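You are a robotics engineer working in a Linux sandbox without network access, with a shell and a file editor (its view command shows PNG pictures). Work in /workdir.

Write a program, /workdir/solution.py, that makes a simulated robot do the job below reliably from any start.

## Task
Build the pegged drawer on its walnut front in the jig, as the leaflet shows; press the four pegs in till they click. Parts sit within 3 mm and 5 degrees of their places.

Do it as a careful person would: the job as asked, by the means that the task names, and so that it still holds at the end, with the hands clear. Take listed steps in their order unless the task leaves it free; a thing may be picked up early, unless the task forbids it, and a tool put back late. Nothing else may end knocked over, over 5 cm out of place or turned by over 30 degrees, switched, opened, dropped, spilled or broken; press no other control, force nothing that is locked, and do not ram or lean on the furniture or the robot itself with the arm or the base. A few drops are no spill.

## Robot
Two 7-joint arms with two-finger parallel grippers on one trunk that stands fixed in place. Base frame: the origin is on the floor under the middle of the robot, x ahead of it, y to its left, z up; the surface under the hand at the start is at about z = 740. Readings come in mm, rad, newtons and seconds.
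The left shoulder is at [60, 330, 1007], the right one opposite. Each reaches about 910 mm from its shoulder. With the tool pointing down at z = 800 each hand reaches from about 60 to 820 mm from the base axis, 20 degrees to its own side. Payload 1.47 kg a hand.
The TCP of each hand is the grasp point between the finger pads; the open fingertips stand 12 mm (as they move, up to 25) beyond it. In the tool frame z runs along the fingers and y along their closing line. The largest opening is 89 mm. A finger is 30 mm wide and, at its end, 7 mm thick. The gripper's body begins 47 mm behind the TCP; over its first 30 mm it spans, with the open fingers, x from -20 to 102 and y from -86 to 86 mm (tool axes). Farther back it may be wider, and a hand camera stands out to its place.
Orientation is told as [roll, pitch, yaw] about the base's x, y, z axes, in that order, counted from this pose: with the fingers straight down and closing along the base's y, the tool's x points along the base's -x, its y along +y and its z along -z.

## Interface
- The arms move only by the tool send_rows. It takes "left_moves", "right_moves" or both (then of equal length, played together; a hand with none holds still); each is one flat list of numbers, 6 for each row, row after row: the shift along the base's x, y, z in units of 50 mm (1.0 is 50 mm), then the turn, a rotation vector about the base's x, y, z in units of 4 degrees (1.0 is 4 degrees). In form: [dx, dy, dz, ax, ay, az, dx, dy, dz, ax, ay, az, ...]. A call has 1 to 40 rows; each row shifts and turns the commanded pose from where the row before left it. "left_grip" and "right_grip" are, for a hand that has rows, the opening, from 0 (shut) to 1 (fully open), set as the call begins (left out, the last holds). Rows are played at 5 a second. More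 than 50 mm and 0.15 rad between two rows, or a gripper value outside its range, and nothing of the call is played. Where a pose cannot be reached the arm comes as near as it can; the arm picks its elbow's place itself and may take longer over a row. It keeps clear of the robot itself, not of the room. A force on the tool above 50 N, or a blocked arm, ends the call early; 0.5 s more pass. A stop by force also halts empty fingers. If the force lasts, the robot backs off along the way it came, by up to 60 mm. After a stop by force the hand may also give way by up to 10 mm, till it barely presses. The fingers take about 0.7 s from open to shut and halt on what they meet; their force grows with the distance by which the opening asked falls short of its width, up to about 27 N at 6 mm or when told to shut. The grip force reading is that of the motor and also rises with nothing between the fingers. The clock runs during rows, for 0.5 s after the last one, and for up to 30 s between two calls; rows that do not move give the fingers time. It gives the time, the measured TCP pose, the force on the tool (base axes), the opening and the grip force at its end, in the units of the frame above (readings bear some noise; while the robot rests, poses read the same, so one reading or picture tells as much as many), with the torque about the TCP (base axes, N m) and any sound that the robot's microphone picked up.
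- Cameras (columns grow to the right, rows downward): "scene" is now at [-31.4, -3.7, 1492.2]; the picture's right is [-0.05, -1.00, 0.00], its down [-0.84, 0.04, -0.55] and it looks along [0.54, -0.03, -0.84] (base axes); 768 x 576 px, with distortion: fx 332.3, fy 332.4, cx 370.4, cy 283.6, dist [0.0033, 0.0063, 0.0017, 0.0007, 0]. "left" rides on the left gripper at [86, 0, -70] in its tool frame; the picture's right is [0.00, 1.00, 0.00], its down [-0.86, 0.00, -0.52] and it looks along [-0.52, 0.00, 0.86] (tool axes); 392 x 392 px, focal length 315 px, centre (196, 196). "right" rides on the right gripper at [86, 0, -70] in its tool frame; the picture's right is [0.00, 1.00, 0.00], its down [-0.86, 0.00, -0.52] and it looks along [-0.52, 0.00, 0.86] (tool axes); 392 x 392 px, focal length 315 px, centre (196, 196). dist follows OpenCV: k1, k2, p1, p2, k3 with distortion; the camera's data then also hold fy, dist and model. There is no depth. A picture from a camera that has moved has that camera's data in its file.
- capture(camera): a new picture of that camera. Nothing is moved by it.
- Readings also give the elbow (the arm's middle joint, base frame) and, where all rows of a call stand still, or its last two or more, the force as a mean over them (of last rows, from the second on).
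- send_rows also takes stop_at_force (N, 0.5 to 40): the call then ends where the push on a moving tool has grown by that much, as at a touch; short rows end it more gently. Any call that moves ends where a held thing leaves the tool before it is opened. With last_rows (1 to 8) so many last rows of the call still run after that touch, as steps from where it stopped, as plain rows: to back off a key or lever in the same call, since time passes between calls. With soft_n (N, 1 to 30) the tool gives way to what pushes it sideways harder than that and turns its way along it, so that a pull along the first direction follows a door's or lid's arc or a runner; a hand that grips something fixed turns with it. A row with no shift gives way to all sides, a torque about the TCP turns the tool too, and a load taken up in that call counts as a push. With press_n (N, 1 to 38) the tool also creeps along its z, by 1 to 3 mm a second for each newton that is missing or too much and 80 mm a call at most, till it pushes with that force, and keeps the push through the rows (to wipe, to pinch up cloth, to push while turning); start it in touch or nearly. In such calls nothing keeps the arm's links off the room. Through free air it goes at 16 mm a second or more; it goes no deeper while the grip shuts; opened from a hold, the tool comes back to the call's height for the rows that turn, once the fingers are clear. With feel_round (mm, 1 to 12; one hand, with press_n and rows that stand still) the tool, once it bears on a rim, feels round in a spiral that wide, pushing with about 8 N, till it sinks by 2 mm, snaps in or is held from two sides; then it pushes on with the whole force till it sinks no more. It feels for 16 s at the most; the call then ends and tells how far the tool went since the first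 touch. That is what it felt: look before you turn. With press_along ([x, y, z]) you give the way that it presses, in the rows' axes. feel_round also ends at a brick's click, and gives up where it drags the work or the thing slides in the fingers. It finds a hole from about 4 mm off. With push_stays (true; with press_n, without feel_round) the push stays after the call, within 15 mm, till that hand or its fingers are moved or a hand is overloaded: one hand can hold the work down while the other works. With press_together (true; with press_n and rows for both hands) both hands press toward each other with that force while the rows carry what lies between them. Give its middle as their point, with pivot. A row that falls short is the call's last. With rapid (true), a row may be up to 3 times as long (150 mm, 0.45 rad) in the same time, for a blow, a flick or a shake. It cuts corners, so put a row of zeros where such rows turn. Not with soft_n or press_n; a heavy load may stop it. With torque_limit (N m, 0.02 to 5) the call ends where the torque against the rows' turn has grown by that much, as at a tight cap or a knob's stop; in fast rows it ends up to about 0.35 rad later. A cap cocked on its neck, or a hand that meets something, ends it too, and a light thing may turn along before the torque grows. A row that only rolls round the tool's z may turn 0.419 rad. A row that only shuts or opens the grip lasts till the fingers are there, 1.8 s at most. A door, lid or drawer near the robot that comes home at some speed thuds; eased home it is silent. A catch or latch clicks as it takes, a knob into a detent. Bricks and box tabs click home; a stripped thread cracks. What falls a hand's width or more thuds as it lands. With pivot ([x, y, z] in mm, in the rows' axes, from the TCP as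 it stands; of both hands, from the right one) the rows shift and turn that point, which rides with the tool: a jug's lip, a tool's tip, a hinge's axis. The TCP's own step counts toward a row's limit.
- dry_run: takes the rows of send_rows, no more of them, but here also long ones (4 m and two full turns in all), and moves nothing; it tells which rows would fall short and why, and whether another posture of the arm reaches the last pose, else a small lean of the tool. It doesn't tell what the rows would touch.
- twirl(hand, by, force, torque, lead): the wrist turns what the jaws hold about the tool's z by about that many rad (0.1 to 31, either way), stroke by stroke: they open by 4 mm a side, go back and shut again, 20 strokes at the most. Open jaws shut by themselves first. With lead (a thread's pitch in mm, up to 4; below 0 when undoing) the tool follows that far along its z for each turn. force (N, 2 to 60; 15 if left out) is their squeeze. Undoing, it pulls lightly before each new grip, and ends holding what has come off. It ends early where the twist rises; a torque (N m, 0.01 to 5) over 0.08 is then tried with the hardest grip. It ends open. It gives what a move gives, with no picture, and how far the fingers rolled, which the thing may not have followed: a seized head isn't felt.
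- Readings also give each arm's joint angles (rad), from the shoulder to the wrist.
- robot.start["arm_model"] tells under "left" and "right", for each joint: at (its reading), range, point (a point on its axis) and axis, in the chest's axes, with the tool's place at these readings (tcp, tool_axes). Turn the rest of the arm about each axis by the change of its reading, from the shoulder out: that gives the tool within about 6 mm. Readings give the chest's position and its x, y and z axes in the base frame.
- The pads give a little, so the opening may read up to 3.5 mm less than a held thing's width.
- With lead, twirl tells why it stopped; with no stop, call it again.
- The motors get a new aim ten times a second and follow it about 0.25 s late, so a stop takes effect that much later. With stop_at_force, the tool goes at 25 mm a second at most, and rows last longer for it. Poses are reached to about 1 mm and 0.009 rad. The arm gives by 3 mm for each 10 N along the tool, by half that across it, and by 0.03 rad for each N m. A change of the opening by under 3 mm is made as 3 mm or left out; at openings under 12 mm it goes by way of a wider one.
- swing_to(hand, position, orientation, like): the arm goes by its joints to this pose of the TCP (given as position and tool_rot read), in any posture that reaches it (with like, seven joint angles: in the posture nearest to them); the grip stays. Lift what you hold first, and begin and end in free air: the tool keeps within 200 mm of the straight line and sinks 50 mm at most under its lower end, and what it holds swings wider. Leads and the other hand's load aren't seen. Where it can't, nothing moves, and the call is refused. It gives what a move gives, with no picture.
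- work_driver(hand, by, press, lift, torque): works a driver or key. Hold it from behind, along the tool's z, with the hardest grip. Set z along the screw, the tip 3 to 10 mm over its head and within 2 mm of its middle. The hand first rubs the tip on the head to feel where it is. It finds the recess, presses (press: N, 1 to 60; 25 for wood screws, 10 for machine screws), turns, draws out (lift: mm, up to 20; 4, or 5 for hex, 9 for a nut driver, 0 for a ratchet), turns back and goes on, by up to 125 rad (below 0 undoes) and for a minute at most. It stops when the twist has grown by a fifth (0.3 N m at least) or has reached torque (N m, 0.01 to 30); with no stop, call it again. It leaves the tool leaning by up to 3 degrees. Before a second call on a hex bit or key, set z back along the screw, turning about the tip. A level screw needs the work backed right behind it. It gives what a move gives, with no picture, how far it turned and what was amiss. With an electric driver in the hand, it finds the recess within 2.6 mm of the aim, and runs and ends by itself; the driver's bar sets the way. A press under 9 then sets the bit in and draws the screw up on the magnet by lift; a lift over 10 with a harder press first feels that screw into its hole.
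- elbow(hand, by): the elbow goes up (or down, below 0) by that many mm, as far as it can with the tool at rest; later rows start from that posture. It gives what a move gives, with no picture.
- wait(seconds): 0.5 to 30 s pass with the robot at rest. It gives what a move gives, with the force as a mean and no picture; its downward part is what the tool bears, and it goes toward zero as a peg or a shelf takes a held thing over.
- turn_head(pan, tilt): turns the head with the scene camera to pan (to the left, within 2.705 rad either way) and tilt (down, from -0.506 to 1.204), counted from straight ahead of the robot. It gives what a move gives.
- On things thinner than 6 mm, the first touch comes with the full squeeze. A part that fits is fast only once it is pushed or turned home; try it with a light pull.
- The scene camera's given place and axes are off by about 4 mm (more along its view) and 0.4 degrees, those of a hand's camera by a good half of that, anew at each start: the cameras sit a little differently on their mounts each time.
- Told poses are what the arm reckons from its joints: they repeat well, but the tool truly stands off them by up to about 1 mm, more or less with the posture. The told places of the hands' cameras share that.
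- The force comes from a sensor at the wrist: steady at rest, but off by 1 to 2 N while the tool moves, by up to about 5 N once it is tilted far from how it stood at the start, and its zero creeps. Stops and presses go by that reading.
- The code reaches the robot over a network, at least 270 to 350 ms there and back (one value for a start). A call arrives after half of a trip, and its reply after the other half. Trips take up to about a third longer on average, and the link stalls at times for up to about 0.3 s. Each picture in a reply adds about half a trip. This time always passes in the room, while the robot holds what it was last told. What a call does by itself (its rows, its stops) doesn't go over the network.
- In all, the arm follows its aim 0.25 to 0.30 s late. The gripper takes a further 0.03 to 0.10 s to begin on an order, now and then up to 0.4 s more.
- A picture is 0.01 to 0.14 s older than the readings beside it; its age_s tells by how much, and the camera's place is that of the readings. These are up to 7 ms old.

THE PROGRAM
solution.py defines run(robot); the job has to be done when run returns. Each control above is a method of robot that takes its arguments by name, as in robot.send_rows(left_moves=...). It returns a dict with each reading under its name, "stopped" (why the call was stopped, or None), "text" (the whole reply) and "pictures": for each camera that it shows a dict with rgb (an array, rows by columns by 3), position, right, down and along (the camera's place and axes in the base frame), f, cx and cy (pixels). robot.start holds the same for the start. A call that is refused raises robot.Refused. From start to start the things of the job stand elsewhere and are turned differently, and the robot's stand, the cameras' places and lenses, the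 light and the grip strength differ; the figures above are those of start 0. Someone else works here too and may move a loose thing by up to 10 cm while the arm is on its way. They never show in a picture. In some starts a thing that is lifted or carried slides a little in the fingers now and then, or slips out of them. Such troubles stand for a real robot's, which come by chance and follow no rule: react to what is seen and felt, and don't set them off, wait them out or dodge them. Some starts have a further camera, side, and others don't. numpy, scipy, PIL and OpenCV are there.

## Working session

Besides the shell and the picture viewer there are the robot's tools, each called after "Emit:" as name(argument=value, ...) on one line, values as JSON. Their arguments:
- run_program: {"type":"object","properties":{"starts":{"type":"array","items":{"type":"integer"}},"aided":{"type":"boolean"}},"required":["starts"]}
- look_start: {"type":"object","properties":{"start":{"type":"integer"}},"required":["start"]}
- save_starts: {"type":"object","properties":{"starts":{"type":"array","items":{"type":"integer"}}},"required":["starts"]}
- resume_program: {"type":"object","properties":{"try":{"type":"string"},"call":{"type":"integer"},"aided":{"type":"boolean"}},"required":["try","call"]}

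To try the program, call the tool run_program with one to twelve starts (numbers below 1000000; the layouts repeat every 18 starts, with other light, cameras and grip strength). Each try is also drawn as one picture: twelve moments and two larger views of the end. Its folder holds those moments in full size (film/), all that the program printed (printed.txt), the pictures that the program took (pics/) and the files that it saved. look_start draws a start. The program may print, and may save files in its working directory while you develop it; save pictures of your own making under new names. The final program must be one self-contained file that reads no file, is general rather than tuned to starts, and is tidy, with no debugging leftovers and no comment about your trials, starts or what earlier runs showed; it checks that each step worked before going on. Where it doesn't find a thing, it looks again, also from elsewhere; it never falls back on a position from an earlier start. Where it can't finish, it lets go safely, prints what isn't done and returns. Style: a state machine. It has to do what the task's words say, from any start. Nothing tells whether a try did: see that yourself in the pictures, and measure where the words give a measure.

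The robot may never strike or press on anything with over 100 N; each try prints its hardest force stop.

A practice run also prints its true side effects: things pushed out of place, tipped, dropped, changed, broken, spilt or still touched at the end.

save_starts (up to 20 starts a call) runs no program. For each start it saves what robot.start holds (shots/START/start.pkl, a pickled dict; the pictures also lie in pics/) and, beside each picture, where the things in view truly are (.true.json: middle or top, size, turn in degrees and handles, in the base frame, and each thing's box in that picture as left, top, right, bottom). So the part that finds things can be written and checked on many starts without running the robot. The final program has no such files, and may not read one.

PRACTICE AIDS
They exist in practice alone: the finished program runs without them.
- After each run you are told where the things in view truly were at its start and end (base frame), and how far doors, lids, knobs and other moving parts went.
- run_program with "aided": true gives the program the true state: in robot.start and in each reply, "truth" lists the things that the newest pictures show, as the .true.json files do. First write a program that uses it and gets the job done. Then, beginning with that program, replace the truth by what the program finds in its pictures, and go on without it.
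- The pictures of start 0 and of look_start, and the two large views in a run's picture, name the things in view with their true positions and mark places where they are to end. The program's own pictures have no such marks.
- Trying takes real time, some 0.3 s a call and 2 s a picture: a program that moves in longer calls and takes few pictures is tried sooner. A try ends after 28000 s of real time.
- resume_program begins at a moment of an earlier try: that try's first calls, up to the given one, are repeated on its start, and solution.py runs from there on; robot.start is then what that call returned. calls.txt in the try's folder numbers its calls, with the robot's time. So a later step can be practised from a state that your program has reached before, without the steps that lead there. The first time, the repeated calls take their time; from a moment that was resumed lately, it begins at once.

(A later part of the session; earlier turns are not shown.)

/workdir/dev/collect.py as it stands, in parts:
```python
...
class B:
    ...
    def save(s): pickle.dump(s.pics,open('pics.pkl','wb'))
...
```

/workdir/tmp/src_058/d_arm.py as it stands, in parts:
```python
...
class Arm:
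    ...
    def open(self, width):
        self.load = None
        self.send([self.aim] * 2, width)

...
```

Emit:
run_program(starts=[184,185,186,187,188,189,190,191,192,193,194,195])

```text
start 184: the program ran to its end; ended at 861 s after 419 calls; force stops 0; side effects: none; picture: runs/060_start184/film.png
truly, at the start (base frame, mm): left maple side middle [565.0, 415.0, 832.0], turned -90.0 degrees; right maple side middle [565.0, 345.0, 831.0], turned -90.0 degrees; housed maple back middle [729.0, -96.0, 748.0], turned 61.0 degrees; sliding plywood bottom middle [578.0, -210.0, 835.0], turned -90.0 degrees; button peg middle [430.0, 434.0, 763.0], turned -90.0 degrees; button peg middle [430.0, 398.0, 763.0], turned -90.0 degrees; button peg middle [430.0, 362.0, 763.0], turned -90.0 degrees; button peg middle [372.0, 299.0, 745.0], turned 134.0 degrees; grooved drawer front middle [530.0, 100.0, 761.0], turned -90.0 degrees; leaflet middle [793.0, 298.0, 873.0], turned -71.0 degrees
truly, at the end (base frame, mm): left maple side middle [535.0, 207.0, 846.0], turned -90.0 degrees; right maple side middle [535.0, -8.0, 846.0], turned -90.0 degrees; housed maple back middle [528.0, 100.0, 924.0], turned -90.0 degrees; sliding plywood bottom middle [559.0, 100.0, 852.0], turned -90.0 degrees; button peg middle [516.0, 207.0, 923.0], turned -90.0 degrees; button peg middle [543.0, -8.0, 923.0], turned -112.0 degrees; button peg middle [515.0, -8.0, 923.0], turned -89.0 degrees; button peg middle [544.0, 207.0, 923.0], turned 68.0 degrees
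The drawer is built.

start 185: the program ran to its end; ended at 1096 s after 522 calls; force stops 0; side effects: none; picture: runs/060_start185/film.png
truly, at the start (base frame, mm): left maple side middle [515.0, 215.0, 832.0], turned -90.0 degrees; right maple side middle [515.0, 145.0, 831.0], turned -90.0 degrees; housed maple back middle [439.0, -514.0, 748.0], turned 81.0 degrees; sliding plywood bottom middle [528.0, -410.0, 835.0], turned -90.0 degrees; button peg middle [380.0, 234.0, 763.0], turned -90.0 degrees; button peg middle [380.0, 198.0, 763.0], turned -90.0 degrees; button peg middle [380.0, 162.0, 763.0], turned -90.0 degrees; button peg middle [380.0, 126.0, 763.0], turned -90.0 degrees; grooved drawer front middle [480.0, -100.0, 761.0], turned -90.0 degrees
truly, at the end (base frame, mm): left maple side middle [484.0, 7.0, 846.0], turned -89.0 degrees; right maple side middle [485.0, -208.0, 846.0], turned -90.0 degrees; housed maple back middle [477.0, -100.0, 924.0], turned -90.0 degrees; sliding plywood bottom middle [509.0, -101.0, 852.0], turned -90.0 degrees; button peg middle [464.0, 7.0, 923.0], turned -91.0 degrees; button peg middle [492.0, 7.0, 923.0], turned -90.0 degrees; button peg middle [494.0, -208.0, 923.0], turned -90.0 degrees; button peg middle [466.0, -208.0, 923.0], turned -91.0 degrees
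take: the left side slipped out of the fingers
seat: the left side does not go into its housing
take: the back slipped out of the fingers
take: the fingers missed the back
The drawer is built.

start 186: the program ran to its end; ended at 969 s after 448 calls; force stops 0; side effects: none; picture: runs/060_start186/film.png
truly, at the start (base frame, mm): left maple side middle [465.0, 365.0, 832.0], turned -90.0 degrees; right maple side middle [465.0, 295.0, 831.0], turned -90.0 degrees; housed maple back middle [299.0, -75.0, 748.0], turned 103.0 degrees; sliding plywood bottom middle [478.0, -260.0, 835.0], turned -90.0 degrees; button peg middle [343.0, 425.0, 745.0], turned -139.0 degrees; button peg middle [330.0, 348.0, 763.0], turned -90.0 degrees; button peg middle [330.0, 312.0, 763.0], turned -90.0 degrees; button peg middle [330.0, 276.0, 763.0], turned -90.0 degrees; grooved drawer front middle [430.0, 50.0, 761.0], turned -90.0 degrees; leaflet middle [622.0, 156.0, 873.0], turned -88.0 degrees
truly, at the end (base frame, mm): left maple side middle [435.0, 158.0, 847.0], turned -90.0 degrees; right maple side middle [435.0, -58.0, 846.0], turned -90.0 degrees; housed maple back middle [427.0, 50.0, 925.0], turned -90.0 degrees; sliding plywood bottom middle [459.0, 50.0, 852.0], turned -90.0 degrees; button peg middle [444.0, 158.0, 923.0], turned 61.0 degrees; button peg middle [416.0, 158.0, 923.0], turned -91.0 degrees; button peg middle [443.0, -58.0, 923.0], turned -90.0 degrees; button peg middle [415.0, -58.0, 923.0], turned -91.0 degrees
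The drawer is built.

start 187: the program ran to its end; ended at 892 s after 428 calls; force stops 0; side effects: none; picture: runs/060_start187/film.png
truly, at the start (base frame, mm): left maple side middle [465.0, 315.0, 832.0], turned -90.0 degrees; right maple side middle [465.0, 245.0, 831.0], turned -90.0 degrees; housed maple back middle [356.0, -374.0, 748.0], turned 97.0 degrees; sliding plywood bottom middle [478.0, -310.0, 835.0], turned -90.0 degrees; button peg middle [330.0, 334.0, 763.0], turned -90.0 degrees; button peg middle [330.0, 298.0, 763.0], turned -90.0 degrees; button peg middle [330.0, 262.0, 763.0], turned -90.0 degrees; button peg middle [258.0, 121.0, 745.0], turned -55.0 degrees; grooved drawer front middle [430.0, 0.0, 761.0], turned -90.0 degrees; leaflet middle [707.0, 80.0, 873.0], turned -92.0 degrees
truly, at the end (base frame, mm): left maple side middle [435.0, 107.0, 847.0], turned -90.0 degrees; right maple side middle [435.0, -108.0, 846.0], turned -90.0 degrees; housed maple back middle [427.0, 0.0, 925.0], turned -90.0 degrees; sliding plywood bottom middle [459.0, 0.0, 852.0], turned -90.0 degrees; button peg middle [416.0, 108.0, 923.0], turned -90.0 degrees; button peg middle [443.0, -108.0, 923.0], turned -91.0 degrees; button peg middle [415.0, -108.0, 923.0], turned -90.0 degrees; button peg middle [444.0, 108.0, 924.0], turned 61.0 degrees
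The drawer is built.

start 188: the program ran to its end; ended at 949 s after 453 calls; force stops 0; side effects: none; picture: runs/060_start188/film.png
truly, at the start (base frame, mm): left maple side middle [515.0, 315.0, 832.0], turned -90.0 degrees; right maple side middle [515.0, 245.0, 831.0], turned -90.0 degrees; housed maple back middle [317.0, -81.0, 748.0], turned -76.0 degrees; sliding plywood bottom middle [528.0, -310.0, 835.0], turned -90.0 degrees; button peg middle [380.0, 334.0, 763.0], turned -90.0 degrees; button peg middle [380.0, 298.0, 763.0], turned -90.0 degrees; button peg middle [380.0, 262.0, 763.0], turned -90.0 degrees; button peg middle [451.0, 196.0, 745.0], turned 77.0 degrees; grooved drawer front middle [480.0, 0.0, 761.0], turned -90.0 degrees; leaflet middle [716.0, 72.0, 873.0], turned -105.0 degrees
truly, at the end (base frame, mm): left maple side middle [485.0, 108.0, 847.0], turned -90.0 degrees; right maple side middle [484.0, -108.0, 846.0], turned -90.0 degrees; housed maple back middle [477.0, 0.0, 924.0], turned -90.0 degrees; sliding plywood bottom middle [509.0, 0.0, 852.0], turned -90.0 degrees; button peg middle [465.0, 108.0, 923.0], turned -90.0 degrees; button peg middle [493.0, -108.0, 923.0], turned -90.0 degrees; button peg middle [465.0, -108.0, 923.0], turned -90.0 degrees; button peg middle [493.0, 108.0, 923.0], turned 151.0 degrees
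The drawer is built.

start 189: the program ran to its end; ended at 1034 s after 468 calls; force stops 0; side effects: none; picture: runs/060_start189/film.png
truly, at the start (base frame, mm): left maple side middle [515.0, 315.0, 832.0], turned -90.0 degrees; right maple side middle [515.0, 245.0, 831.0], turned -90.0 degrees; housed maple back middle [410.0, -435.0, 748.0], turned 56.0 degrees; sliding plywood bottom middle [528.0, -310.0, 835.0], turned -90.0 degrees; button peg middle [380.0, 334.0, 763.0], turned -90.0 degrees; button peg middle [380.0, 298.0, 763.0], turned -90.0 degrees; button peg middle [380.0, 262.0, 763.0], turned -90.0 degrees; button peg middle [366.0, 55.0, 745.0], turned 124.0 degrees; grooved drawer front middle [480.0, 0.0, 761.0], turned -90.0 degrees; leaflet middle [686.0, 120.0, 873.0], turned -89.0 degrees
truly, at the end (base frame, mm): left maple side middle [486.0, 108.0, 847.0], turned -90.0 degrees; right maple side middle [484.0, -108.0, 846.0], turned -90.0 degrees; housed maple back middle [477.0, 0.0, 925.0], turned -90.0 degrees; sliding plywood bottom middle [509.0, 0.0, 852.0], turned -90.0 degrees; button peg middle [466.0, 108.0, 923.0], turned -90.0 degrees; button peg middle [493.0, -108.0, 923.0], turned -90.0 degrees; button peg middle [465.0, -108.0, 923.0], turned -90.0 degrees; button peg middle [494.0, 108.0, 923.0], turned 74.0 degrees
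The drawer is built.

start 190: the program ran to its end; ended at 906 s after 419 calls; force stops 0; side effects: none; picture: runs/060_start190/film.png
truly, at the start (base frame, mm): left maple side middle [465.0, 265.0, 832.0], turned -90.0 degrees; right maple side middle [465.0, 195.0, 831.0], turned -90.0 degrees; housed maple back middle [349.0, -430.0, 748.0], turned -127.0 degrees; sliding plywood bottom middle [478.0, -360.0, 835.0], turned -90.0 degrees; button peg middle [330.0, 284.0, 763.0], turned -90.0 degrees; button peg middle [330.0, 248.0, 763.0], turned -90.0 degrees; button peg middle [330.0, 212.0, 763.0], turned -90.0 degrees; button peg middle [330.0, 176.0, 763.0], turned -90.0 degrees; grooved drawer front middle [430.0, -50.0, 761.0], turned -90.0 degrees; leaflet middle [694.0, 199.0, 873.0], turned -81.0 degrees
truly, at the end (base frame, mm): left maple side middle [435.0, 57.0, 846.0], turned -90.0 degrees; right maple side middle [435.0, -158.0, 846.0], turned -90.0 degrees; housed maple back middle [427.0, -50.0, 924.0], turned -90.0 degrees; sliding plywood bottom middle [459.0, -50.0, 852.0], turned -90.0 degrees; button peg middle [415.0, 57.0, 923.0], turned -90.0 degrees; button peg middle [443.0, 57.0, 923.0], turned -90.0 degrees; button peg middle [443.0, -158.0, 923.0], turned -90.0 degrees; button peg middle [415.0, -158.0, 923.0], turned -64.0 degrees
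The drawer is built.

start 191: the program ran to its end; ended at 808 s after 398 calls; force stops 16, the hardest at 82 N; side effects: none; picture: runs/060_start191/film.png
truly, at the start (base frame, mm): left maple side middle [465.0, 315.0, 832.0], turned -90.0 degrees; right maple side middle [465.0, 245.0, 831.0], turned -90.0 degrees; housed maple back middle [334.0, -284.0, 748.0], turned 27.0 degrees; sliding plywood bottom middle [478.0, -310.0, 835.0], turned -90.0 degrees; button peg middle [330.0, 334.0, 763.0], turned -90.0 degrees; button peg middle [330.0, 298.0, 763.0], turned -90.0 degrees; button peg middle [330.0, 262.0, 763.0], turned -90.0 degrees; button peg middle [326.0, 195.0, 745.0], turned 92.0 degrees; grooved drawer front middle [430.0, 0.0, 761.0], turned -90.0 degrees; leaflet middle [690.0, 44.0, 873.0], turned -100.0 degrees
truly, at the end (base frame, mm): left maple side middle [434.0, 107.0, 847.0], turned -90.0 degrees; right maple side middle [435.0, -108.0, 846.0], turned -90.0 degrees; housed maple back middle [427.0, -1.0, 924.0], turned -90.0 degrees; sliding plywood bottom middle [478.0, -310.0, 835.0], turned -90.0 degrees; button peg middle [414.0, 107.0, 923.0], turned -89.0 degrees; button peg middle [443.0, -108.0, 923.0], turned -88.0 degrees; button peg middle [415.0, -108.0, 923.0], turned -89.0 degrees; button peg middle [327.0, 195.0, 745.0], turned 92.0 degrees; grooved drawer front middle [430.0, -1.0, 761.0], turned -90.0 degrees; leaflet middle [690.0, 44.0, 873.0], turned -100.0 degrees
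shift: the left hand was stopped on its way
recover: the left hand was stopped on its way
recover: the left hand was stopped on its way
recover: the left hand was stopped on its way
recover: the left hand was stopped on its way
recover: the left hand was stopped on its way
recover: the left hand was stopped on its way
recover: the left hand was stopped on its way
recover: the left hand was stopped on its way
recover: the left hand was stopped on its way
recover: the left hand was stopped on its way
recover: the left hand was stopped on its way
recover: the left hand was stopped on its way
recover: the left hand was stopped on its way
recover: the left hand was stopped on its way
finish: the left hand was stopped on its way
Not done: peg, bottom.

start 192: the program ran to its end; ended at 1082 s after 493 calls; force stops 0; side effects: none; picture: runs/060_start192/film.png
truly, at the start (base frame, mm): left maple side middle [515.0, 265.0, 832.0], turned -90.0 degrees; right maple side middle [515.0, 195.0, 831.0], turned -90.0 degrees; housed maple back middle [647.0, -109.0, 748.0], turned -105.0 degrees; sliding plywood bottom middle [528.0, -360.0, 835.0], turned -90.0 degrees; button peg middle [380.0, 284.0, 763.0], turned -90.0 degrees; button peg middle [380.0, 248.0, 763.0], turned -90.0 degrees; button peg middle [380.0, 212.0, 763.0], turned -90.0 degrees; button peg middle [380.0, 176.0, 763.0], turned -90.0 degrees; grooved drawer front middle [480.0, -50.0, 761.0], turned -90.0 degrees
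truly, at the end (base frame, mm): left maple side middle [485.0, 58.0, 847.0], turned -90.0 degrees; right maple side middle [484.0, -157.0, 846.0], turned -90.0 degrees; housed maple back middle [477.0, -50.0, 924.0], turned -90.0 degrees; sliding plywood bottom middle [509.0, -50.0, 852.0], turned -90.0 degrees; button peg middle [465.0, 58.0, 923.0], turned -90.0 degrees; button peg middle [493.0, 58.0, 923.0], turned -90.0 degrees; button peg middle [493.0, -157.0, 923.0], turned 28.0 degrees; button peg middle [465.0, -157.0, 923.0], turned -90.0 degrees
seat: the right side slipped out of the fingers
The drawer is built.

start 193: the program ran to its end; ended at 930 s after 452 calls; force stops 0; side effects: none; picture: runs/060_start193/film.png
truly, at the start (base frame, mm): left maple side middle [465.0, 365.0, 832.0], turned -90.0 degrees; right maple side middle [465.0, 295.0, 831.0], turned -90.0 degrees; housed maple back middle [293.0, -71.0, 748.0], turned -70.0 degrees; sliding plywood bottom middle [478.0, -260.0, 835.0], turned -90.0 degrees; button peg middle [330.0, 384.0, 763.0], turned -90.0 degrees; button peg middle [330.0, 348.0, 763.0], turned -90.0 degrees; button peg middle [330.0, 312.0, 763.0], turned -90.0 degrees; button peg middle [330.0, 240.0, 745.0], turned 72.0 degrees; grooved drawer front middle [430.0, 50.0, 761.0], turned -90.0 degrees; leaflet middle [725.0, 169.0, 873.0], turned -89.0 degrees
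truly, at the end (base frame, mm): left maple side middle [435.0, 157.0, 847.0], turned -90.0 degrees; right maple side middle [435.0, -58.0, 846.0], turned -90.0 degrees; housed maple back middle [427.0, 50.0, 924.0], turned -90.0 degrees; sliding plywood bottom middle [459.0, 50.0, 852.0], turned -90.0 degrees; button peg middle [416.0, 157.0, 923.0], turned -90.0 degrees; button peg middle [443.0, -58.0, 923.0], turned -90.0 degrees; button peg middle [415.0, -58.0, 923.0], turned -90.0 degrees; button peg middle [444.0, 157.0, 923.0], turned 156.0 degrees
The drawer is built.

start 194: the program ran to its end; ended at 981 s after 459 calls; force stops 0; side effects: none; picture: runs/060_start194/film.png
truly, at the start (base frame, mm): left maple side middle [615.0, 115.0, 832.0], turned -90.0 degrees; right maple side middle [615.0, 45.0, 831.0], turned -90.0 degrees; housed maple back middle [484.0, -586.0, 748.0], turned -27.0 degrees; sliding plywood bottom middle [628.0, -510.0, 835.0], turned -90.0 degrees; button peg middle [470.0, 172.0, 745.0], turned 90.0 degrees; button peg middle [480.0, 98.0, 763.0], turned -90.0 degrees; button peg middle [480.0, 62.0, 763.0], turned -90.0 degrees; button peg middle [480.0, 26.0, 763.0], turned -90.0 degrees; grooved drawer front middle [580.0, -200.0, 761.0], turned -90.0 degrees
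truly, at the end (base frame, mm): left maple side middle [585.0, -92.0, 847.0], turned -90.0 degrees; right maple side middle [584.0, -307.0, 846.0], turned -90.0 degrees; housed maple back middle [577.0, -200.0, 924.0], turned -90.0 degrees; sliding plywood bottom middle [609.0, -200.0, 852.0], turned -90.0 degrees; button peg middle [593.0, -92.0, 923.0], turned -71.0 degrees; button peg middle [565.0, -92.0, 923.0], turned -90.0 degrees; button peg middle [593.0, -307.0, 923.0], turned -90.0 degrees; button peg middle [565.0, -307.0, 923.0], turned -90.0 degrees
The drawer is built.

start 195: the program ran to its end; ended at 885 s after 426 calls; force stops 0; side effects: none; picture: runs/060_start195/film.png
truly, at the start (base frame, mm): left maple side middle [615.0, 265.0, 832.0], turned -90.0 degrees; right maple side middle [615.0, 195.0, 831.0], turned -90.0 degrees; housed maple back middle [510.0, -407.0, 748.0], turned 76.0 degrees; sliding plywood bottom middle [628.0, -360.0, 835.0], turned -90.0 degrees; button peg middle [419.0, 271.0, 745.0], turned -45.0 degrees; button peg middle [480.0, 248.0, 763.0], turned -90.0 degrees; button peg middle [480.0, 212.0, 763.0], turned -90.0 degrees; button peg middle [480.0, 176.0, 763.0], turned -90.0 degrees; grooved drawer front middle [580.0, -50.0, 761.0], turned -90.0 degrees
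truly, at the end (base frame, mm): left maple side middle [585.0, 57.0, 846.0], turned -90.0 degrees; right maple side middle [584.0, -158.0, 846.0], turned -90.0 degrees; housed maple back middle [577.0, -50.0, 924.0], turned -90.0 degrees; sliding plywood bottom middle [609.0, -50.0, 852.0], turned -90.0 degrees; button peg middle [593.0, 57.0, 923.0], turned 162.0 degrees; button peg middle [565.0, 57.0, 923.0], turned -90.0 degrees; button peg middle [593.0, -158.0, 923.0], turned -30.0 degrees; button peg middle [565.0, -158.0, 923.0], turned -60.0 degrees
The drawer is built.
```

```bash
cd /workdir && ls runs/060_start191 runs/060_start191/film && tail -75 runs/060_start191/calls.txt | cut -c1-260
```

```text
runs/060_start191:
calls.txt
film
film.png
pics
printed.txt
solution.py

runs/060_start191/film:
00_0s.png
01_39s.png
02_81s.png
03_109s.png
04_144s.png
05_184s.png
06_270s.png
07_335s.png
08_465s.png
09_578s.png
10_737s.png
11_808s.png
324 695.0 s send_rows
325 696.9 s send_rows
326 698.8 s send_rows
327 700.6 s send_rows
328 702.5 s send_rows
329 704.4 s send_rows
330 705.8 s dry_run
331 711.5 s send_rows
332 712.0 s dry_run
333 713.8 s send_rows
334 717.5 s swing_to
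335 721.5 s swing_to
336 726.1 s swing_to
337 726.5 s dry_run
338 729.0 s send_rows
339 729.4 s capture
340 729.9 s dry_run
341 732.4 s send_rows
342 736.5 s swing_to
343 736.8 s capture
344 741.4 s swing_to
345 741.8 s dry_run
346 744.7 s send_rows
347 745.0 s capture
348 751.9 s dry_run
349 755.5 s send_rows
350 755.9 s capture
351 757.3 s send_rows
352 759.6 s send_rows
353 761.3 s send_rows
354 763.1 s send_rows
355 764.5 s send_rows
356 764.9 s dry_run
357 766.2 s send_rows
358 767.5 s send_rows
359 767.9 s dry_run
360 769.3 s send_rows
361 770.7 s send_rows
362 771.0 s dry_run
363 772.4 s send_rows
364 773.8 s send_rows
365 774.2 s dry_run
366 775.6 s send_rows
367 777.0 s send_rows
368 777.4 s dry_run
369 778.8 s send_rows
370 780.2 s send_rows
371 780.6 s dry_run
372 781.9 s send_rows
373 783.3 s send_rows
374 783.6 s dry_run
375 785.0 s send_rows
376 786.3 s send_rows
377 786.7 s dry_run
378 788.0 s send_rows
379 789.4 s send_rows
380 789.8 s dry_run
381 791.2 s send_rows
382 792.5 s send_rows
383 792.8 s dry_run
384 794.2 s send_rows
385 795.5 s send_rows
386 795.9 s dry_run
387 797.3 s send_rows
388 798.6 s send_rows
389 799.0 s dry_run
390 800.4 s send_rows
391 801.7 s send_rows
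392 802.1 s dry_run
393 803.5 s send_rows
394 804.8 s send_rows
395 805.2 s dry_run
396 806.6 s send_rows
397 806.9 s dry_run
398 808.3 s send_rows
```

View /workdir/runs/060_start191/film.png

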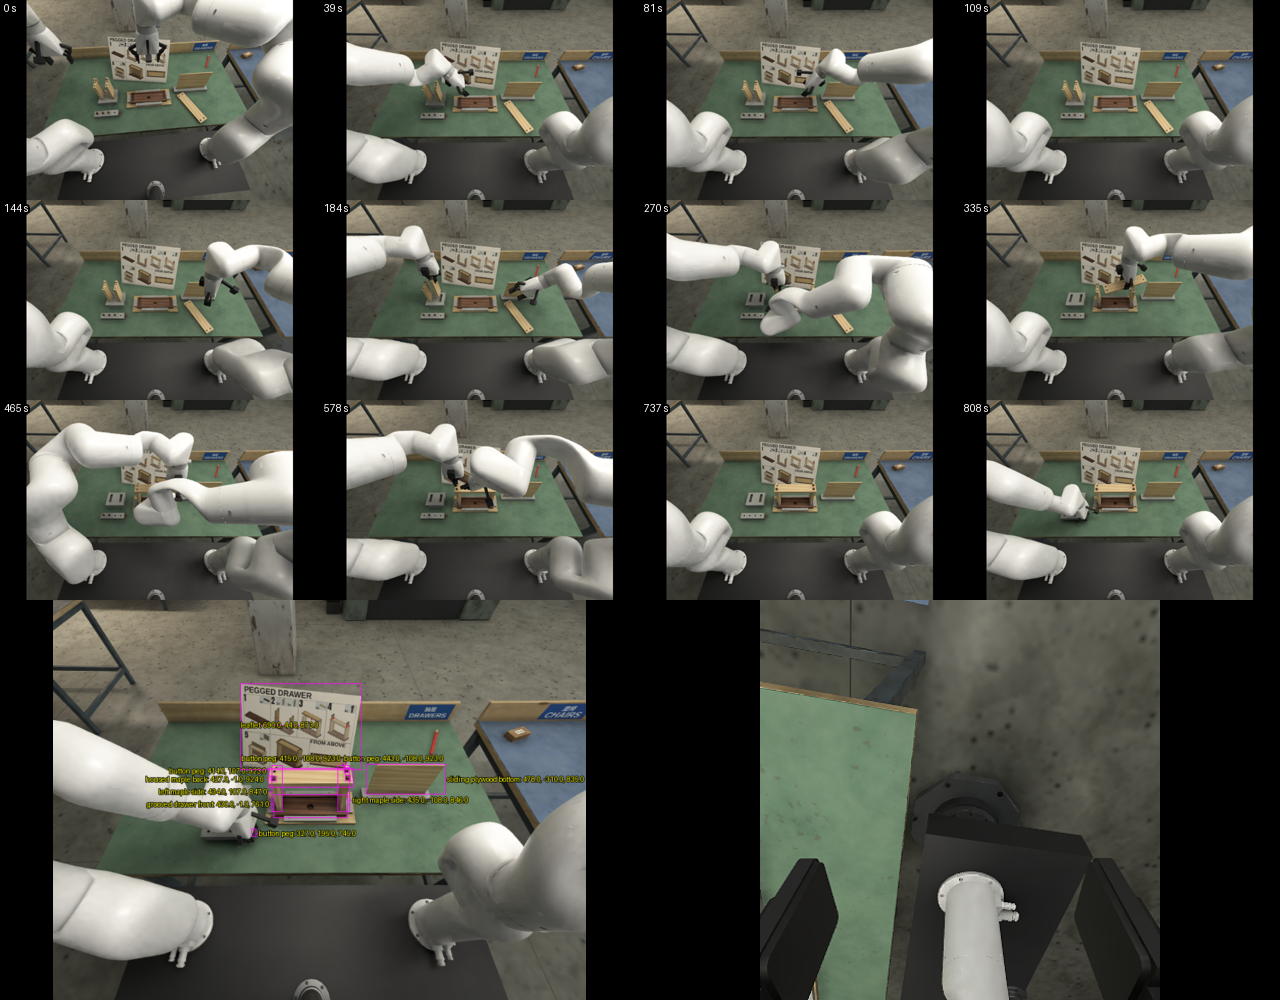

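```bash
cd /workdir && ls runs/060_start191/pics | tail -12; cat dev/build.py; ls dev tmp | head -120
```

```text
342_left.json
342_left.png
343_right.json
343_right.png
384_left.json
384_left.png
388_scene.json
388_scene.png
392_left.json
392_left.png
395_left.json
395_left.png
"""build.py [final | extra files...]: join src/*.py into solution.py"""
import sys,glob,re
text=''.join(open(f).read() for f in sorted(glob.glob('/workdir/src/[a-z]_*.py')))
if sys.argv[1:]==['final']:
    text=''.join(l for l in text.splitlines(True) if not re.match(r'\s*note\(',l))
else:
    text+=''.join('\n\n'+open(f).read() for f in sys.argv[1:])+open('/workdir/dev/recorder.py').read()
compile(text,'solution.py','exec')
open('/workdir/solution.py','w').write(text)
print(len(text.splitlines()),'lines')
dev:
after.sh
base.py
build.py
collect.py
crop.py
ed.py
geo.py
layout.py
lib.py
lint.py
log.sh
mont.py
pic.py
recorder.py
truth.py
x_drop.py
x_headless.py
x_hull.py
x_scan.py
x_settle.py
x_survey.py
x_touch.py

tmp:
a.png
a.py
b.png
c.png
d.png
e.py
e1.py
e2.py
e3.py
lin_new.pkl
lin_old.pkl
m.png
m.py
m0.png
m1.png
m2.png
o1
o1.txt
o2
o2.txt
o3.txt
p1.txt
p2.txt
prof
solution_dev_049.py
solution_final_050.py
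src_030
src_032b
src_033b
src_035
src_036
src_037
src_040
src_041
src_042
src_047
src_048
src_050
src_058
t1.py
t2.py
t3.py
t4.py
t5.py
t6.py
t_a.py
t_blob.py
t_cal.py
t_cal2.py
t_cm.py
t_col.py
t_cov.py
t_cross.py
t_ex.py
t_flip.py
t_h2.py
t_hull.py
t_k.py
t_kinds.py
t_leaf.py
t_lin.py
t_lin2.py
t_lin3.py
t_loc.py
t_m2.py
t_mc.py
t_meas.py
t_ov2.py
t_over.py
t_pc.py
t_plan.py
t_prof.py
t_sat.py
t_sh.py
t_sl.py
t_sl2.py
t_st.py
t_st2.py
t_stuck.py
t_sw.py
t_sw2.py
t_swm.py
t_tip.py
t_tone.py
t_var.py
t_w.py
t_watch.py
```

View /workdir/runs/060_start191/film/11_808s.png

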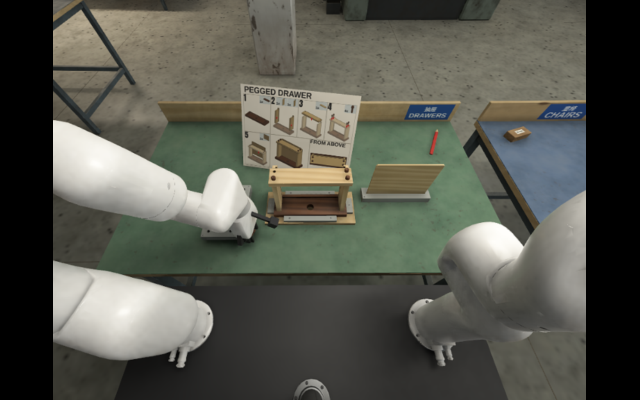

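```bash
cd /workdir && cat dev/recorder.py; cat dev/mont.py | head -30; python3 - <<'E'
from PIL import Image
a=[Image.open(f'runs/060_start191/pics/{n}_left.png').resize((700,700),Image.LANCZOS) for n in (392,395)]
m=Image.new('RGB',(1400,700))
for k,i in enumerate(a): m.paste(i,(700*k,0))
m.save('tmp/m.png')
E
cat runs/060_start191/pics/395_left.json
```

```text
import pickle as _pk, time as _tm
_LOG = {'pics': [], 't0': _tm.process_time()}
np.set_printoptions(precision=2, suppress=True, linewidth=200)
def _f(a):
    if isinstance(a, Pose): return str(np.r_[a.p, turn_of(a.R)])
    if isinstance(a, (float, np.floating)): return '%.2f' % a
    return str(a)
def show(p): return np.r_[p.p, turn_of(p.R)]
def _all(c): return [c.front, c.side_stand, c.bottom_stand, c.rack, c.leaflet, *c.parts()]
def _p(x): return x and (x.p, x.R)
def _state(cell):
    return dict(read={k: v for k, v in cell.reading.items() if k not in ('pictures', 'text', 'arm_model')}, start=cell.robot.start, extent=cell.extent,
        poses=[_p(b.pose) for b in _all(cell)], mounts=[_p(m.mount) for m in cell.arms] + [_p(cell.head_mount)],
        load=[(_all(cell).index(m.load), _p(m.grasp), m.load_width) if m.load else None for m in cell.arms])
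def note(kind, *a):
    if kind == 'picture':
        cam, pic, cell = a
        _LOG['pics'].append(dict(cam=cam, pic=pic, **_state(cell)))
        _LOG.setdefault('lines', []).append('  pic %d %s t=%.0f' % (len(_LOG['pics']) - 1, cam, cell.reading['clock']))
    elif kind == 'fitted':
        cell, views = a
        for v in views:
            for d in _LOG['pics'][-6:]:
                if np.array_equal(d['pic']['rgb'][200], v.image[200]): d.update(poses=_state(cell)['poses'], slack=v.slack)
    elif kind == 'mask': pass
    elif kind == 'stuck':
        arm, goal = a
        _LOG.setdefault('stuck', []).append(dict(arm=arm.name, goal=(goal.p, goal.R), **_state(arm.cell)))
        _LOG.setdefault('lines', []).append('stuck %s %s' % (arm.name, _f(goal)))
    elif kind in ('send', 'swing'):
        arm, st = a; r = arm.cell.reading; p = arm.pose(); tilt, yaw = tilt_and_yaw(p); _LOG['calls'] = _LOG.get('calls', 0) + 1
        _LOG.setdefault('lines', []).append('  %s %s t=%.1f p=%s tilt=%s yaw=%.1f F=%s w=%.1f q=%s %s %s' % (kind, arm.name[0], r['clock'], np.round(p.p, 1), np.round(tilt[:2], 1), yaw, arm.read('wrist_force'), arm.read('width'), np.round(arm.joints(), 1), (st or '')[:90], r.get('heard') or ''))
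    else:
        _LOG.setdefault('lines', []).append(kind + ' ' + ' '.join(_f(x) for x in a))
_run = run
def run(robot):
    try: _run(robot)
    finally:
        _pk.dump(_LOG['pics'], open('pics.pkl', 'wb'))
        _pk.dump(_LOG.get('stuck', []), open('stuck.pkl', 'wb'))
        open('log.txt', 'w').write('\n'.join(_LOG.get('lines', [])) + '\n')
        print('cpu %.0f s, %d pictures, %d moves' % (_tm.process_time() - _LOG['t0'], len(_LOG['pics']), _LOG.get('calls', 0)))
import sys,pickle,cv2,numpy as np
def load(f):
    if f.endswith('.pkl'):
        d=pickle.load(open(f,'rb')); d=d.get('pic',d); return d['rgb'][:,:,::-1].copy()
    return cv2.imread(f)
out=sys.argv[1]; sc=float(sys.argv[2]); cols=int(sys.argv[3]); ims=[]
for f in sys.argv[4:]:
    im=load(f)
    if im.shape[0]==392: im=im[::-1,::-1]
    im=cv2.resize(im,None,fx=sc,fy=sc,interpolation=cv2.INTER_CUBIC if sc>1 else cv2.INTER_AREA)
    cv2.putText(im,'/'.join(f.split('/')[-1:])[:-4],(5,18),0,0.55,(0,255,255),1)
    ims.append(im)
H=max(i.shape[0] for i in ims);W=max(i.shape[1] for i in ims)
ims=[cv2.copyMakeBorder(i,0,H-i.shape[0],0,W-i.shape[1],0) for i in ims]
while len(ims)%cols: ims.append(ims[0]*0)
cv2.imwrite(out,np.vstack([np.hstack(ims[i:i+cols]) for i in range(0,len(ims),cols)]))
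{"position": [310.8, 112.8, 865.4], "right": [-0.9812, 0.1928, -0.0022], "down": [0.1638, 0.8391, 0.5188], "along": [0.1019, 0.5087, -0.8548], "f": 315.4, "cx": 196.0, "cy": 196.0, "age_s": 0.049}
```

View /workdir/tmp/m.png

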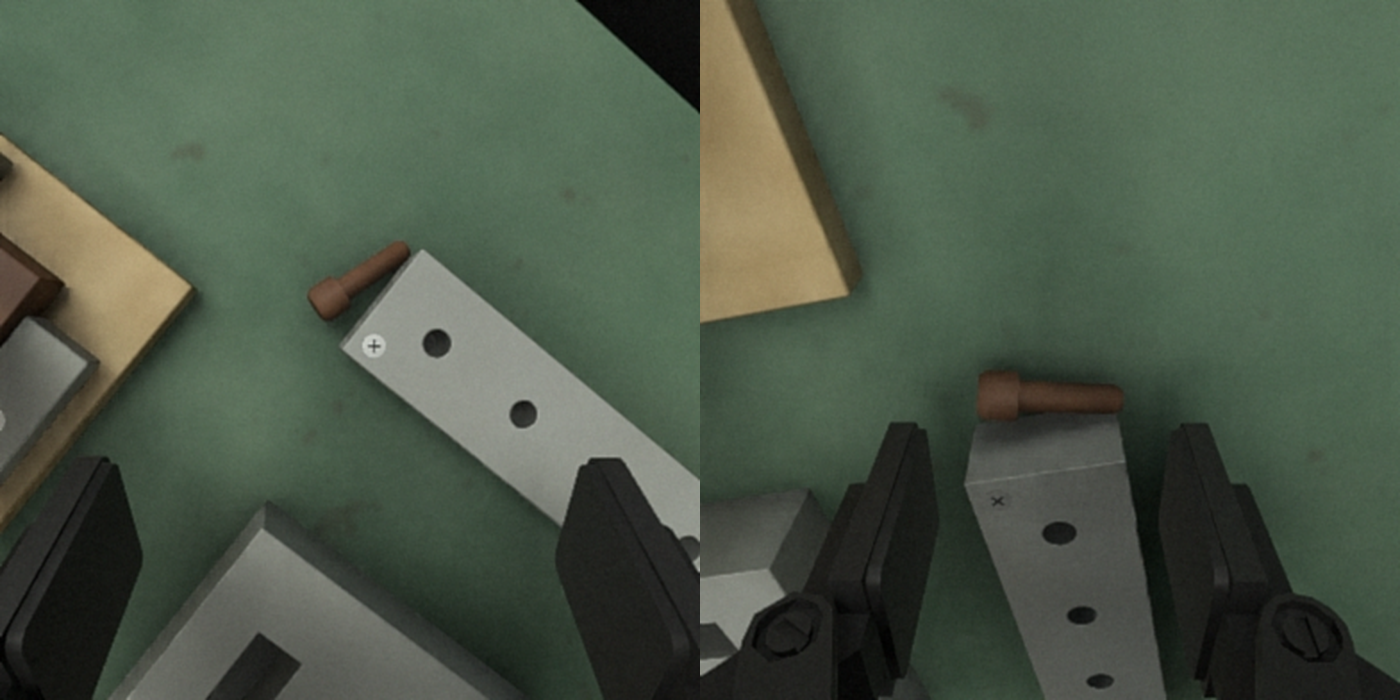

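```bash
cd /workdir && cp solution.py tmp/solution_final_060.py && ls -ld --time-style=full-iso runs/059_* runs/060_* | awk '{print $7, $9}'; nproc; uptime
cat > solution.py <<'E'
def run(robot):
    s = robot.start
    print({k: s[k] for k in ('left_position', 'left_tool_rot', 'left_width', 'left_gripper_force', 'left_wrist_force')})
    for _ in range(4):
        r = robot.send_rows(left_moves=[0, 0, 0.05, 0, 0, 0], stop_at_force=25)
        print(r['stopped'], {k: r[k] for k in ('left_position', 'left_width', 'left_wrist_force')})
        if r['stopped']:
            break
    r = robot.send_rows(left_moves=[0] * 12, left_grip=51 / 89)
    print(r['stopped'], {k: r[k] for k in ('left_position', 'left_width', 'left_wrist_force')})
E
```

```text
14:10:24.450527157 runs/059_start180
14:10:19.722526984 runs/059_start2019
14:45:37.534604388 runs/060_start184
14:52:01.586618425 runs/060_start185
14:47:11.302607816 runs/060_start186
14:45:55.366605040 runs/060_start187
14:48:22.914610433 runs/060_start188
14:49:14.954612335 runs/060_start189
14:47:06.414607637 runs/060_start190
14:44:38.926602246 runs/060_start191
14:51:26.702617150 runs/060_start192
14:45:53.078604957 runs/060_start193
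14:49:03.398611913 runs/060_start194
14:44:55.738602861 runs/060_start195
2
 18:15:44 up 1 day,  4:38,  0 users,  load average: 0.00, 0.00, 0.00
```

Emit:
resume_program(try="060_start191", call=353)

```text
start 191: the program ran to its end; ended at 768 s after 5 calls; force stops 0; side effects: none; picture: runs/061_start191/film.png
truly, at the start (base frame, mm): left maple side middle [465.0, 315.0, 832.0], turned -90.0 degrees; right maple side middle [465.0, 245.0, 831.0], turned -90.0 degrees; housed maple back middle [334.0, -284.0, 748.0], turned 27.0 degrees; sliding plywood bottom middle [478.0, -310.0, 835.0], turned -90.0 degrees; button peg middle [330.0, 334.0, 763.0], turned -90.0 degrees; button peg middle [330.0, 298.0, 763.0], turned -90.0 degrees; button peg middle [330.0, 262.0, 763.0], turned -90.0 degrees; button peg middle [326.0, 195.0, 745.0], turned 92.0 degrees; grooved drawer front middle [430.0, 0.0, 761.0], turned -90.0 degrees; leaflet middle [690.0, 44.0, 873.0], turned -100.0 degrees
truly, at the end (base frame, mm): left maple side middle [434.0, 107.0, 847.0], turned -90.0 degrees; right maple side middle [435.0, -108.0, 846.0], turned -90.0 degrees; housed maple back middle [427.0, -1.0, 924.0], turned -90.0 degrees; sliding plywood bottom middle [478.0, -310.0, 835.0], turned -90.0 degrees; button peg middle [414.0, 107.0, 923.0], turned -89.0 degrees; button peg middle [443.0, -108.0, 923.0], turned -88.0 degrees; button peg middle [415.0, -108.0, 923.0], turned -89.0 degrees; grooved drawer front middle [430.0, -1.0, 761.0], turned -90.0 degrees; leaflet middle [690.0, 44.0, 873.0], turned -100.0 degrees
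{'left_position': [327.5, 196.5, 764.8], 'left_tool_rot': [-0.004, -0.002, 1.401], 'left_width': 40.8, 'left_gripper_force': 27.9, 'left_wrist_force': [-2.9, 0.6, 6.3]}
None {'left_position': [327.5, 196.5, 764.8], 'left_width': 40.8, 'left_wrist_force': [4.1, -0.6, -2.3]}
None {'left_position': [327.6, 196.5, 765.0], 'left_width': 40.8, 'left_wrist_force': [6.8, -1.6, -7.5]}
None {'left_position': [327.6, 196.6, 765.2], 'left_width': 40.8, 'left_wrist_force': [5.5, -1.7, -9.3]}
None {'left_position': [327.9, 196.5, 765.2], 'left_width': 40.8, 'left_wrist_force': [11.5, -3.5, -21.8]}
None {'left_position': [328.0, 196.5, 765.2], 'left_width': 50.7, 'left_wrist_force': [0.1, 0.5, 1.5]}
```

```bash
cd /workdir && cp tmp/solution_final_060.py solution.py
```

```text
(no output)
```

```bash
cd /workdir && cat dev/ed.py && grep -n "def plan(self" -A32 src/f_job.py && grep -n "def take(self" -A24 src/f_job.py && grep -n "def put_down" -A12 src/f_job.py && grep -n "def recover" -A32 src/g_run.py; cat tmp/t_plan.py | head -40; cat dev/x_drop.py | head -60
```

```text
"""from ed import rep: rep(file, old, new)"""
import glob
def rep(key, old, new, n=1):
    p=glob.glob('/workdir/src/%s_*.py'%key)[0]; s=open(p).read()
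    assert s.count(old)>=1, ('missing', old[:70])
    assert n==0 or s.count(old)==n, ('count', s.count(old), old[:70])
    open(p,'w').write(s.replace(old,new))
def between(key, a, b, new):
    """replace from the start of a up to (not including) b"""
    p=glob.glob('/workdir/src/%s_*.py'%key)[0]; s=open(p).read()
    assert s.count(a)==1, ('count', s.count(a), a[:70])
    i=s.index(a); j=s.index(b,i+1) if b else len(s)
    open(p,'w').write(s[:i]+new+s[j:])
72:    def plan(self, places=None):
73-        """Choose the hand and the grip that can take the part and bring it to the places; tells whether there is one."""
74-        part, screens = self.part, self.cell.things([self.part])
75-        spins, places = [Pose(R=turn(spin)) for spin in self.spins], places or self.places()
76-        best, least, skin = None, np.inf, part.skin()
77-        options = [(grip.cost + slant(part.pose @ grip.pose) + min(slant(places[0] @ spin @ grip.pose) for spin in spins), grip)
78-                   for grip in self.grips()]
79-        options = [(cost + norm(part.pose.p - arm.chain.shoulder) / 150 + self.reluctance(arm, part.pose @ grip.pose), arm, grip)
80-                   for cost, grip in options if cost < np.inf for arm in self.cell.arms]
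81-        for cost, arm, grip in sorted(options, key=lambda option: option[0]):
82-            if cost >= least:
83-                break
84-            tool = part.pose @ grip.pose
85-            poses = [tool @ Pose(-share * self.approach * Z) for share in (0, 0.4, 1)] + [tool + self.lift * Z]
86-            cost += self.burden(arm, poses, grip.opening, least - cost, self.margin)
87-            if cost < least:
88-                cost += 5 * max(0, 0.5 - arm.sight(poses[2], skin[norm(skin - tool.p) < 70], screens))
89-            for spin in spins if cost < least else ():
90-                tools = [place @ spin @ grip.pose for place in places]
91-                tools.append(min(tools, key=lambda pose: pose.p[2]) @ Pose(-self.approach * Z))
92-                total = cost + norm(tool.way_to(tools[0])[1]) / 360
93-                total += self.burden(arm, tools, grip.opening, least - total) if slant(tools[0]) < np.inf else np.inf
94-                if total < least:
95-                    best, least = (arm, grip, spin), total
96-        if best:
97-            self.arm, self.grip, spin = best
98-            part.pose, self.grip.pose = part.pose @ spin.inverse(), spin @ self.grip.pose
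99-            note('plan', part.name, self.arm.name, least, self.grip.pose)
100-        return bool(best)
101-
102-    def grips(self):
103-        """Grips across the part, from any face that is not turned down."""
104-        shape, pose, grips = self.part.shape, self.part.pose, []
272:    def take(self):
273-        """Grip the part as planned, after a last look at it from just above, and lift it."""
274-        arm, part, grip = self.arm, self.part, self.grip
275-        approach = grip.pose @ Pose(-self.approach * Z)
276-        self.go_to(part.pose @ grip.pose, part.pose @ approach, grip.opening)
277-        if not self.confirm(arm.look()):
278-            raise Trouble(f'the {part.name} is not where it was')
279-        self.origin, goal = part.pose, part.pose @ grip.pose
280-        arm.line(part.pose @ approach)
281-        blocked = arm.feel(goal, 6, 4) and not arm.pose().near(goal, 2.5, 2)
282-        if blocked or not -3.5 < arm.shut() - grip.thickness < max(1.7, grip.thickness / 10):
283-            self.margin = min(self.margin + 2 * blocked, 4)
284-            self.let_go()
285-            raise Trouble(f'the fingers missed the {part.name}')
286-        tool = arm.pose()
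287-        part.pose = tool @ Pose((goal.local(tool.p) * (-1, 0, -1))) @ grip.pose.inverse()
288-        arm.hold(part)
289-        arm.line(tool + self.lift * Z, 8)
290-
291-    def measure(self, key, slid=False):
292-        """See how the part sits in the fingers, most exactly near its key point."""
293-        self.cell.measure(self.arm, self.partners(), self.watcher, self.part.pose(key), slid)
294-
295-    def bring(self, pose, key):
296-        """Carry the part over the pose given by the function, see how it hangs, and come down to just above."""
327:    def put_down(self, pose):
328-        """Set the held part down softly at that pose and let go; draw well back from one that is to topple."""
329-        arm = self.arm
330-        arm.travel(arm.carrying(pose + self.lift * Z))
331-        arm.feel(arm.carrying(pose - 2 * Z), 4)
332-        self.let_go()
333-        if not pose.near(rested(self.part), np.inf, 10 + 200 / self.part.size()):
334-            arm.glide(arm.aim @ Pose(-self.part.size() / 2 * Z))
335-
336-    def push(self, forces):
337-        """Press the part's top down with shut fingers; tells whether it snapped home or got there."""
338-        top, home = (pose(self.part.shape.high * Z) for pose in (self.part.pose, self.place()))
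339-        options = []
103:    def recover(self):
104-        """Lift the hand clear. A held part is tried again, or now and then put back to be gripped anew."""
105-        fitting, arm = self.fitting, self.fitting.arm
106-        if self.failed is State.SURVEY:
107-            return State.SURVEY
108-        if arm and arm.pose().p[2] < 1000:
109-            arm.feel(arm.aim + 20 * Z, 10, 4)
110-        if arm and arm.load:
111-            if self.failed is not State.SHIFT and fitting.setbacks % 3:
112-                return State.SEAT
113-            fitting.put_down(fitting.origin)
114-        return State.FIND
115-
116-    def finish(self):
117-        for arm in self.cell.arms:
118-            try:
119-                if arm.load:
120-                    self.fitting.put_down(self.fitting.origin)
121-                arm.park()
122-            except self.troubles as trouble:
123-                print(f'finish: {trouble}')
124-        missing = [fitting.part.name for fitting in self.fittings if not fitting.done]
125-        print(f'Not done: {", ".join(missing)}.' if missing else 'The drawer is built.')
126-        return State.END
127-
128-
129-def run(robot):
130-    Job(robot).run()
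exec(open('/workdir/dev/lib.py').read()); exec(open('/workdir/dev/layout.py').read())
import time
def desc(f,pl):
    t=f.part.pose@f.grip.pose; u=pl@f.grip.pose
    return '%s %.0f/%.0f'%(f.arm.name[0],angle_between(t.R[:,2],-Z),angle_between(u.R[:,2],-Z))
for s in map(int,sys.argv[1:]):
    t0=time.time()
    c,ly=true_cell(s); out=[]
    fs=[SideFitting(c,-1),SideFitting(c,1),BackFitting(c)]+[PegFitting(c,p,w,r) for p,(r,w) in zip(c.pegs,itertools.product(PEG_ROWS,(-1,1)))]+[BottomFitting(c)]
    for a in c.arms: 
        q=a.chain.solve(a.home); 
    for k,f in enumerate(fs):
        if isinstance(f,PegFitting):
            f.part.pose=c.rack.pose@RACK_SLOTS[k-3]
            if k==6 and ly: 
                f.part.pose=placed([*ly[0]['centre'][:2],740],ly[0]['yaw']+90)@Pose((-19,0,3.8),turn(84*Y))
        if f.part.pose is None: out.append('?'); f.part.pose=f.place(); continue
        if f.plan(): out.append(desc(f,f.place()))
        else:
            tg=f.plan_shift()
            if tg: d=desc(f,tg); f.part.pose=tg; f.plan(); out.append('SHIFT(%s) %s'%(d,desc(f,f.place())))
            else: out.append('NUDGE')
        f.part.pose=f.place()
    print(s,' | '.join(out),'%.0fs'%(time.time()-t0),flush=True)
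DROPS = {'left side': 0.4, 'right side': 0.4, 'back': 0.5, 'peg': 0.7}
ONLY = [0, 1, 2, 3, 6]
FLIP = 0.0
_send, _hold, _init = Arm.send, Arm.hold, Job.__init__
_D = {'left': {}, 'seen': set()}
def _job(self, robot):
    _init(self, robot)
    _D['rng'] = np.random.default_rng(int(robot.start['pictures']['scene']['rgb'][::37, ::41].astype(int).sum()))
    self.fittings = self.fittings[:ONLY] if isinstance(ONLY, int) else [self.fittings[k] for k in ONLY]
    _D['job'] = self
def _holding(self, part):
    if part not in _D['seen']:
        _D['seen'].add(part)
        if _D['rng'].random() < DROPS.get(part.name, 0):
            f = _D['job'].fitting
            total = f.lift + norm((f.place().p - part.pose.p)[:2]) + abs(f.places()[1].p[2] - part.pose.p[2] - f.lift) * 0.5
            _D['left'][part] = _D['rng'].uniform(25, total)
    _hold(self, part)
def _sending(self, poses, width=None, **options):
    part = self.load
    if part in _D['left'] and not options:
        run = np.cumsum(norm(np.diff([self.aim.p] + [p.p for p in poses], axis=0)))
        if run[-1] > _D['left'][part]:
            k = int(np.argmax(run > _D['left'].pop(part)))
            if k > 1: _send(self, poses[:k - 1])
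            rest = (poses[max(k - 1, 0):] + [poses[-1]] * 3)[:3]
            self.load = None
            _send(self, rest, self.load_width + 7)
            note('DROP', part.name, self.pose() @ self.grasp)
            self.load = part
            return _send(self, [self.aim] * 4, 0)
        _D['left'][part] -= run[-1]
    return _send(self, poses, width, **options)
Arm.send, Arm.hold, Job.__init__ = _sending, _holding, _job
_find = Job.find
def _finding(self):
    state, f = _find(self), self.fitting
    if f.part is self.cell.back and not _D.get('flip'):
        _D['flip'] = True
        if _D['rng'].random() < FLIP:
            for spin in (0, 180, 90, -90):
                laid = Body('b', BACK, (f.part.pose @ Pose(R=turn(180 * Y))).turned(spin * Z)); laid.pose = rested(laid)
                if clearance(laid.skin(), self.cell.things([f.part])) < 10 or not self.cell.on_table(laid.skin()): continue
                for tip in f.tips[2:]:
                    target = tipped(laid, tip)
                    if f.plan([target, target + 30 * Z]):
                        _D['seen'].add(f.part); f.take(); f.put_down(target); f.setbacks += 1; note('FLIPPED'); print('flipped')
                        return State.FIND
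            return _find(self)
    return state
Job.find = _finding
```

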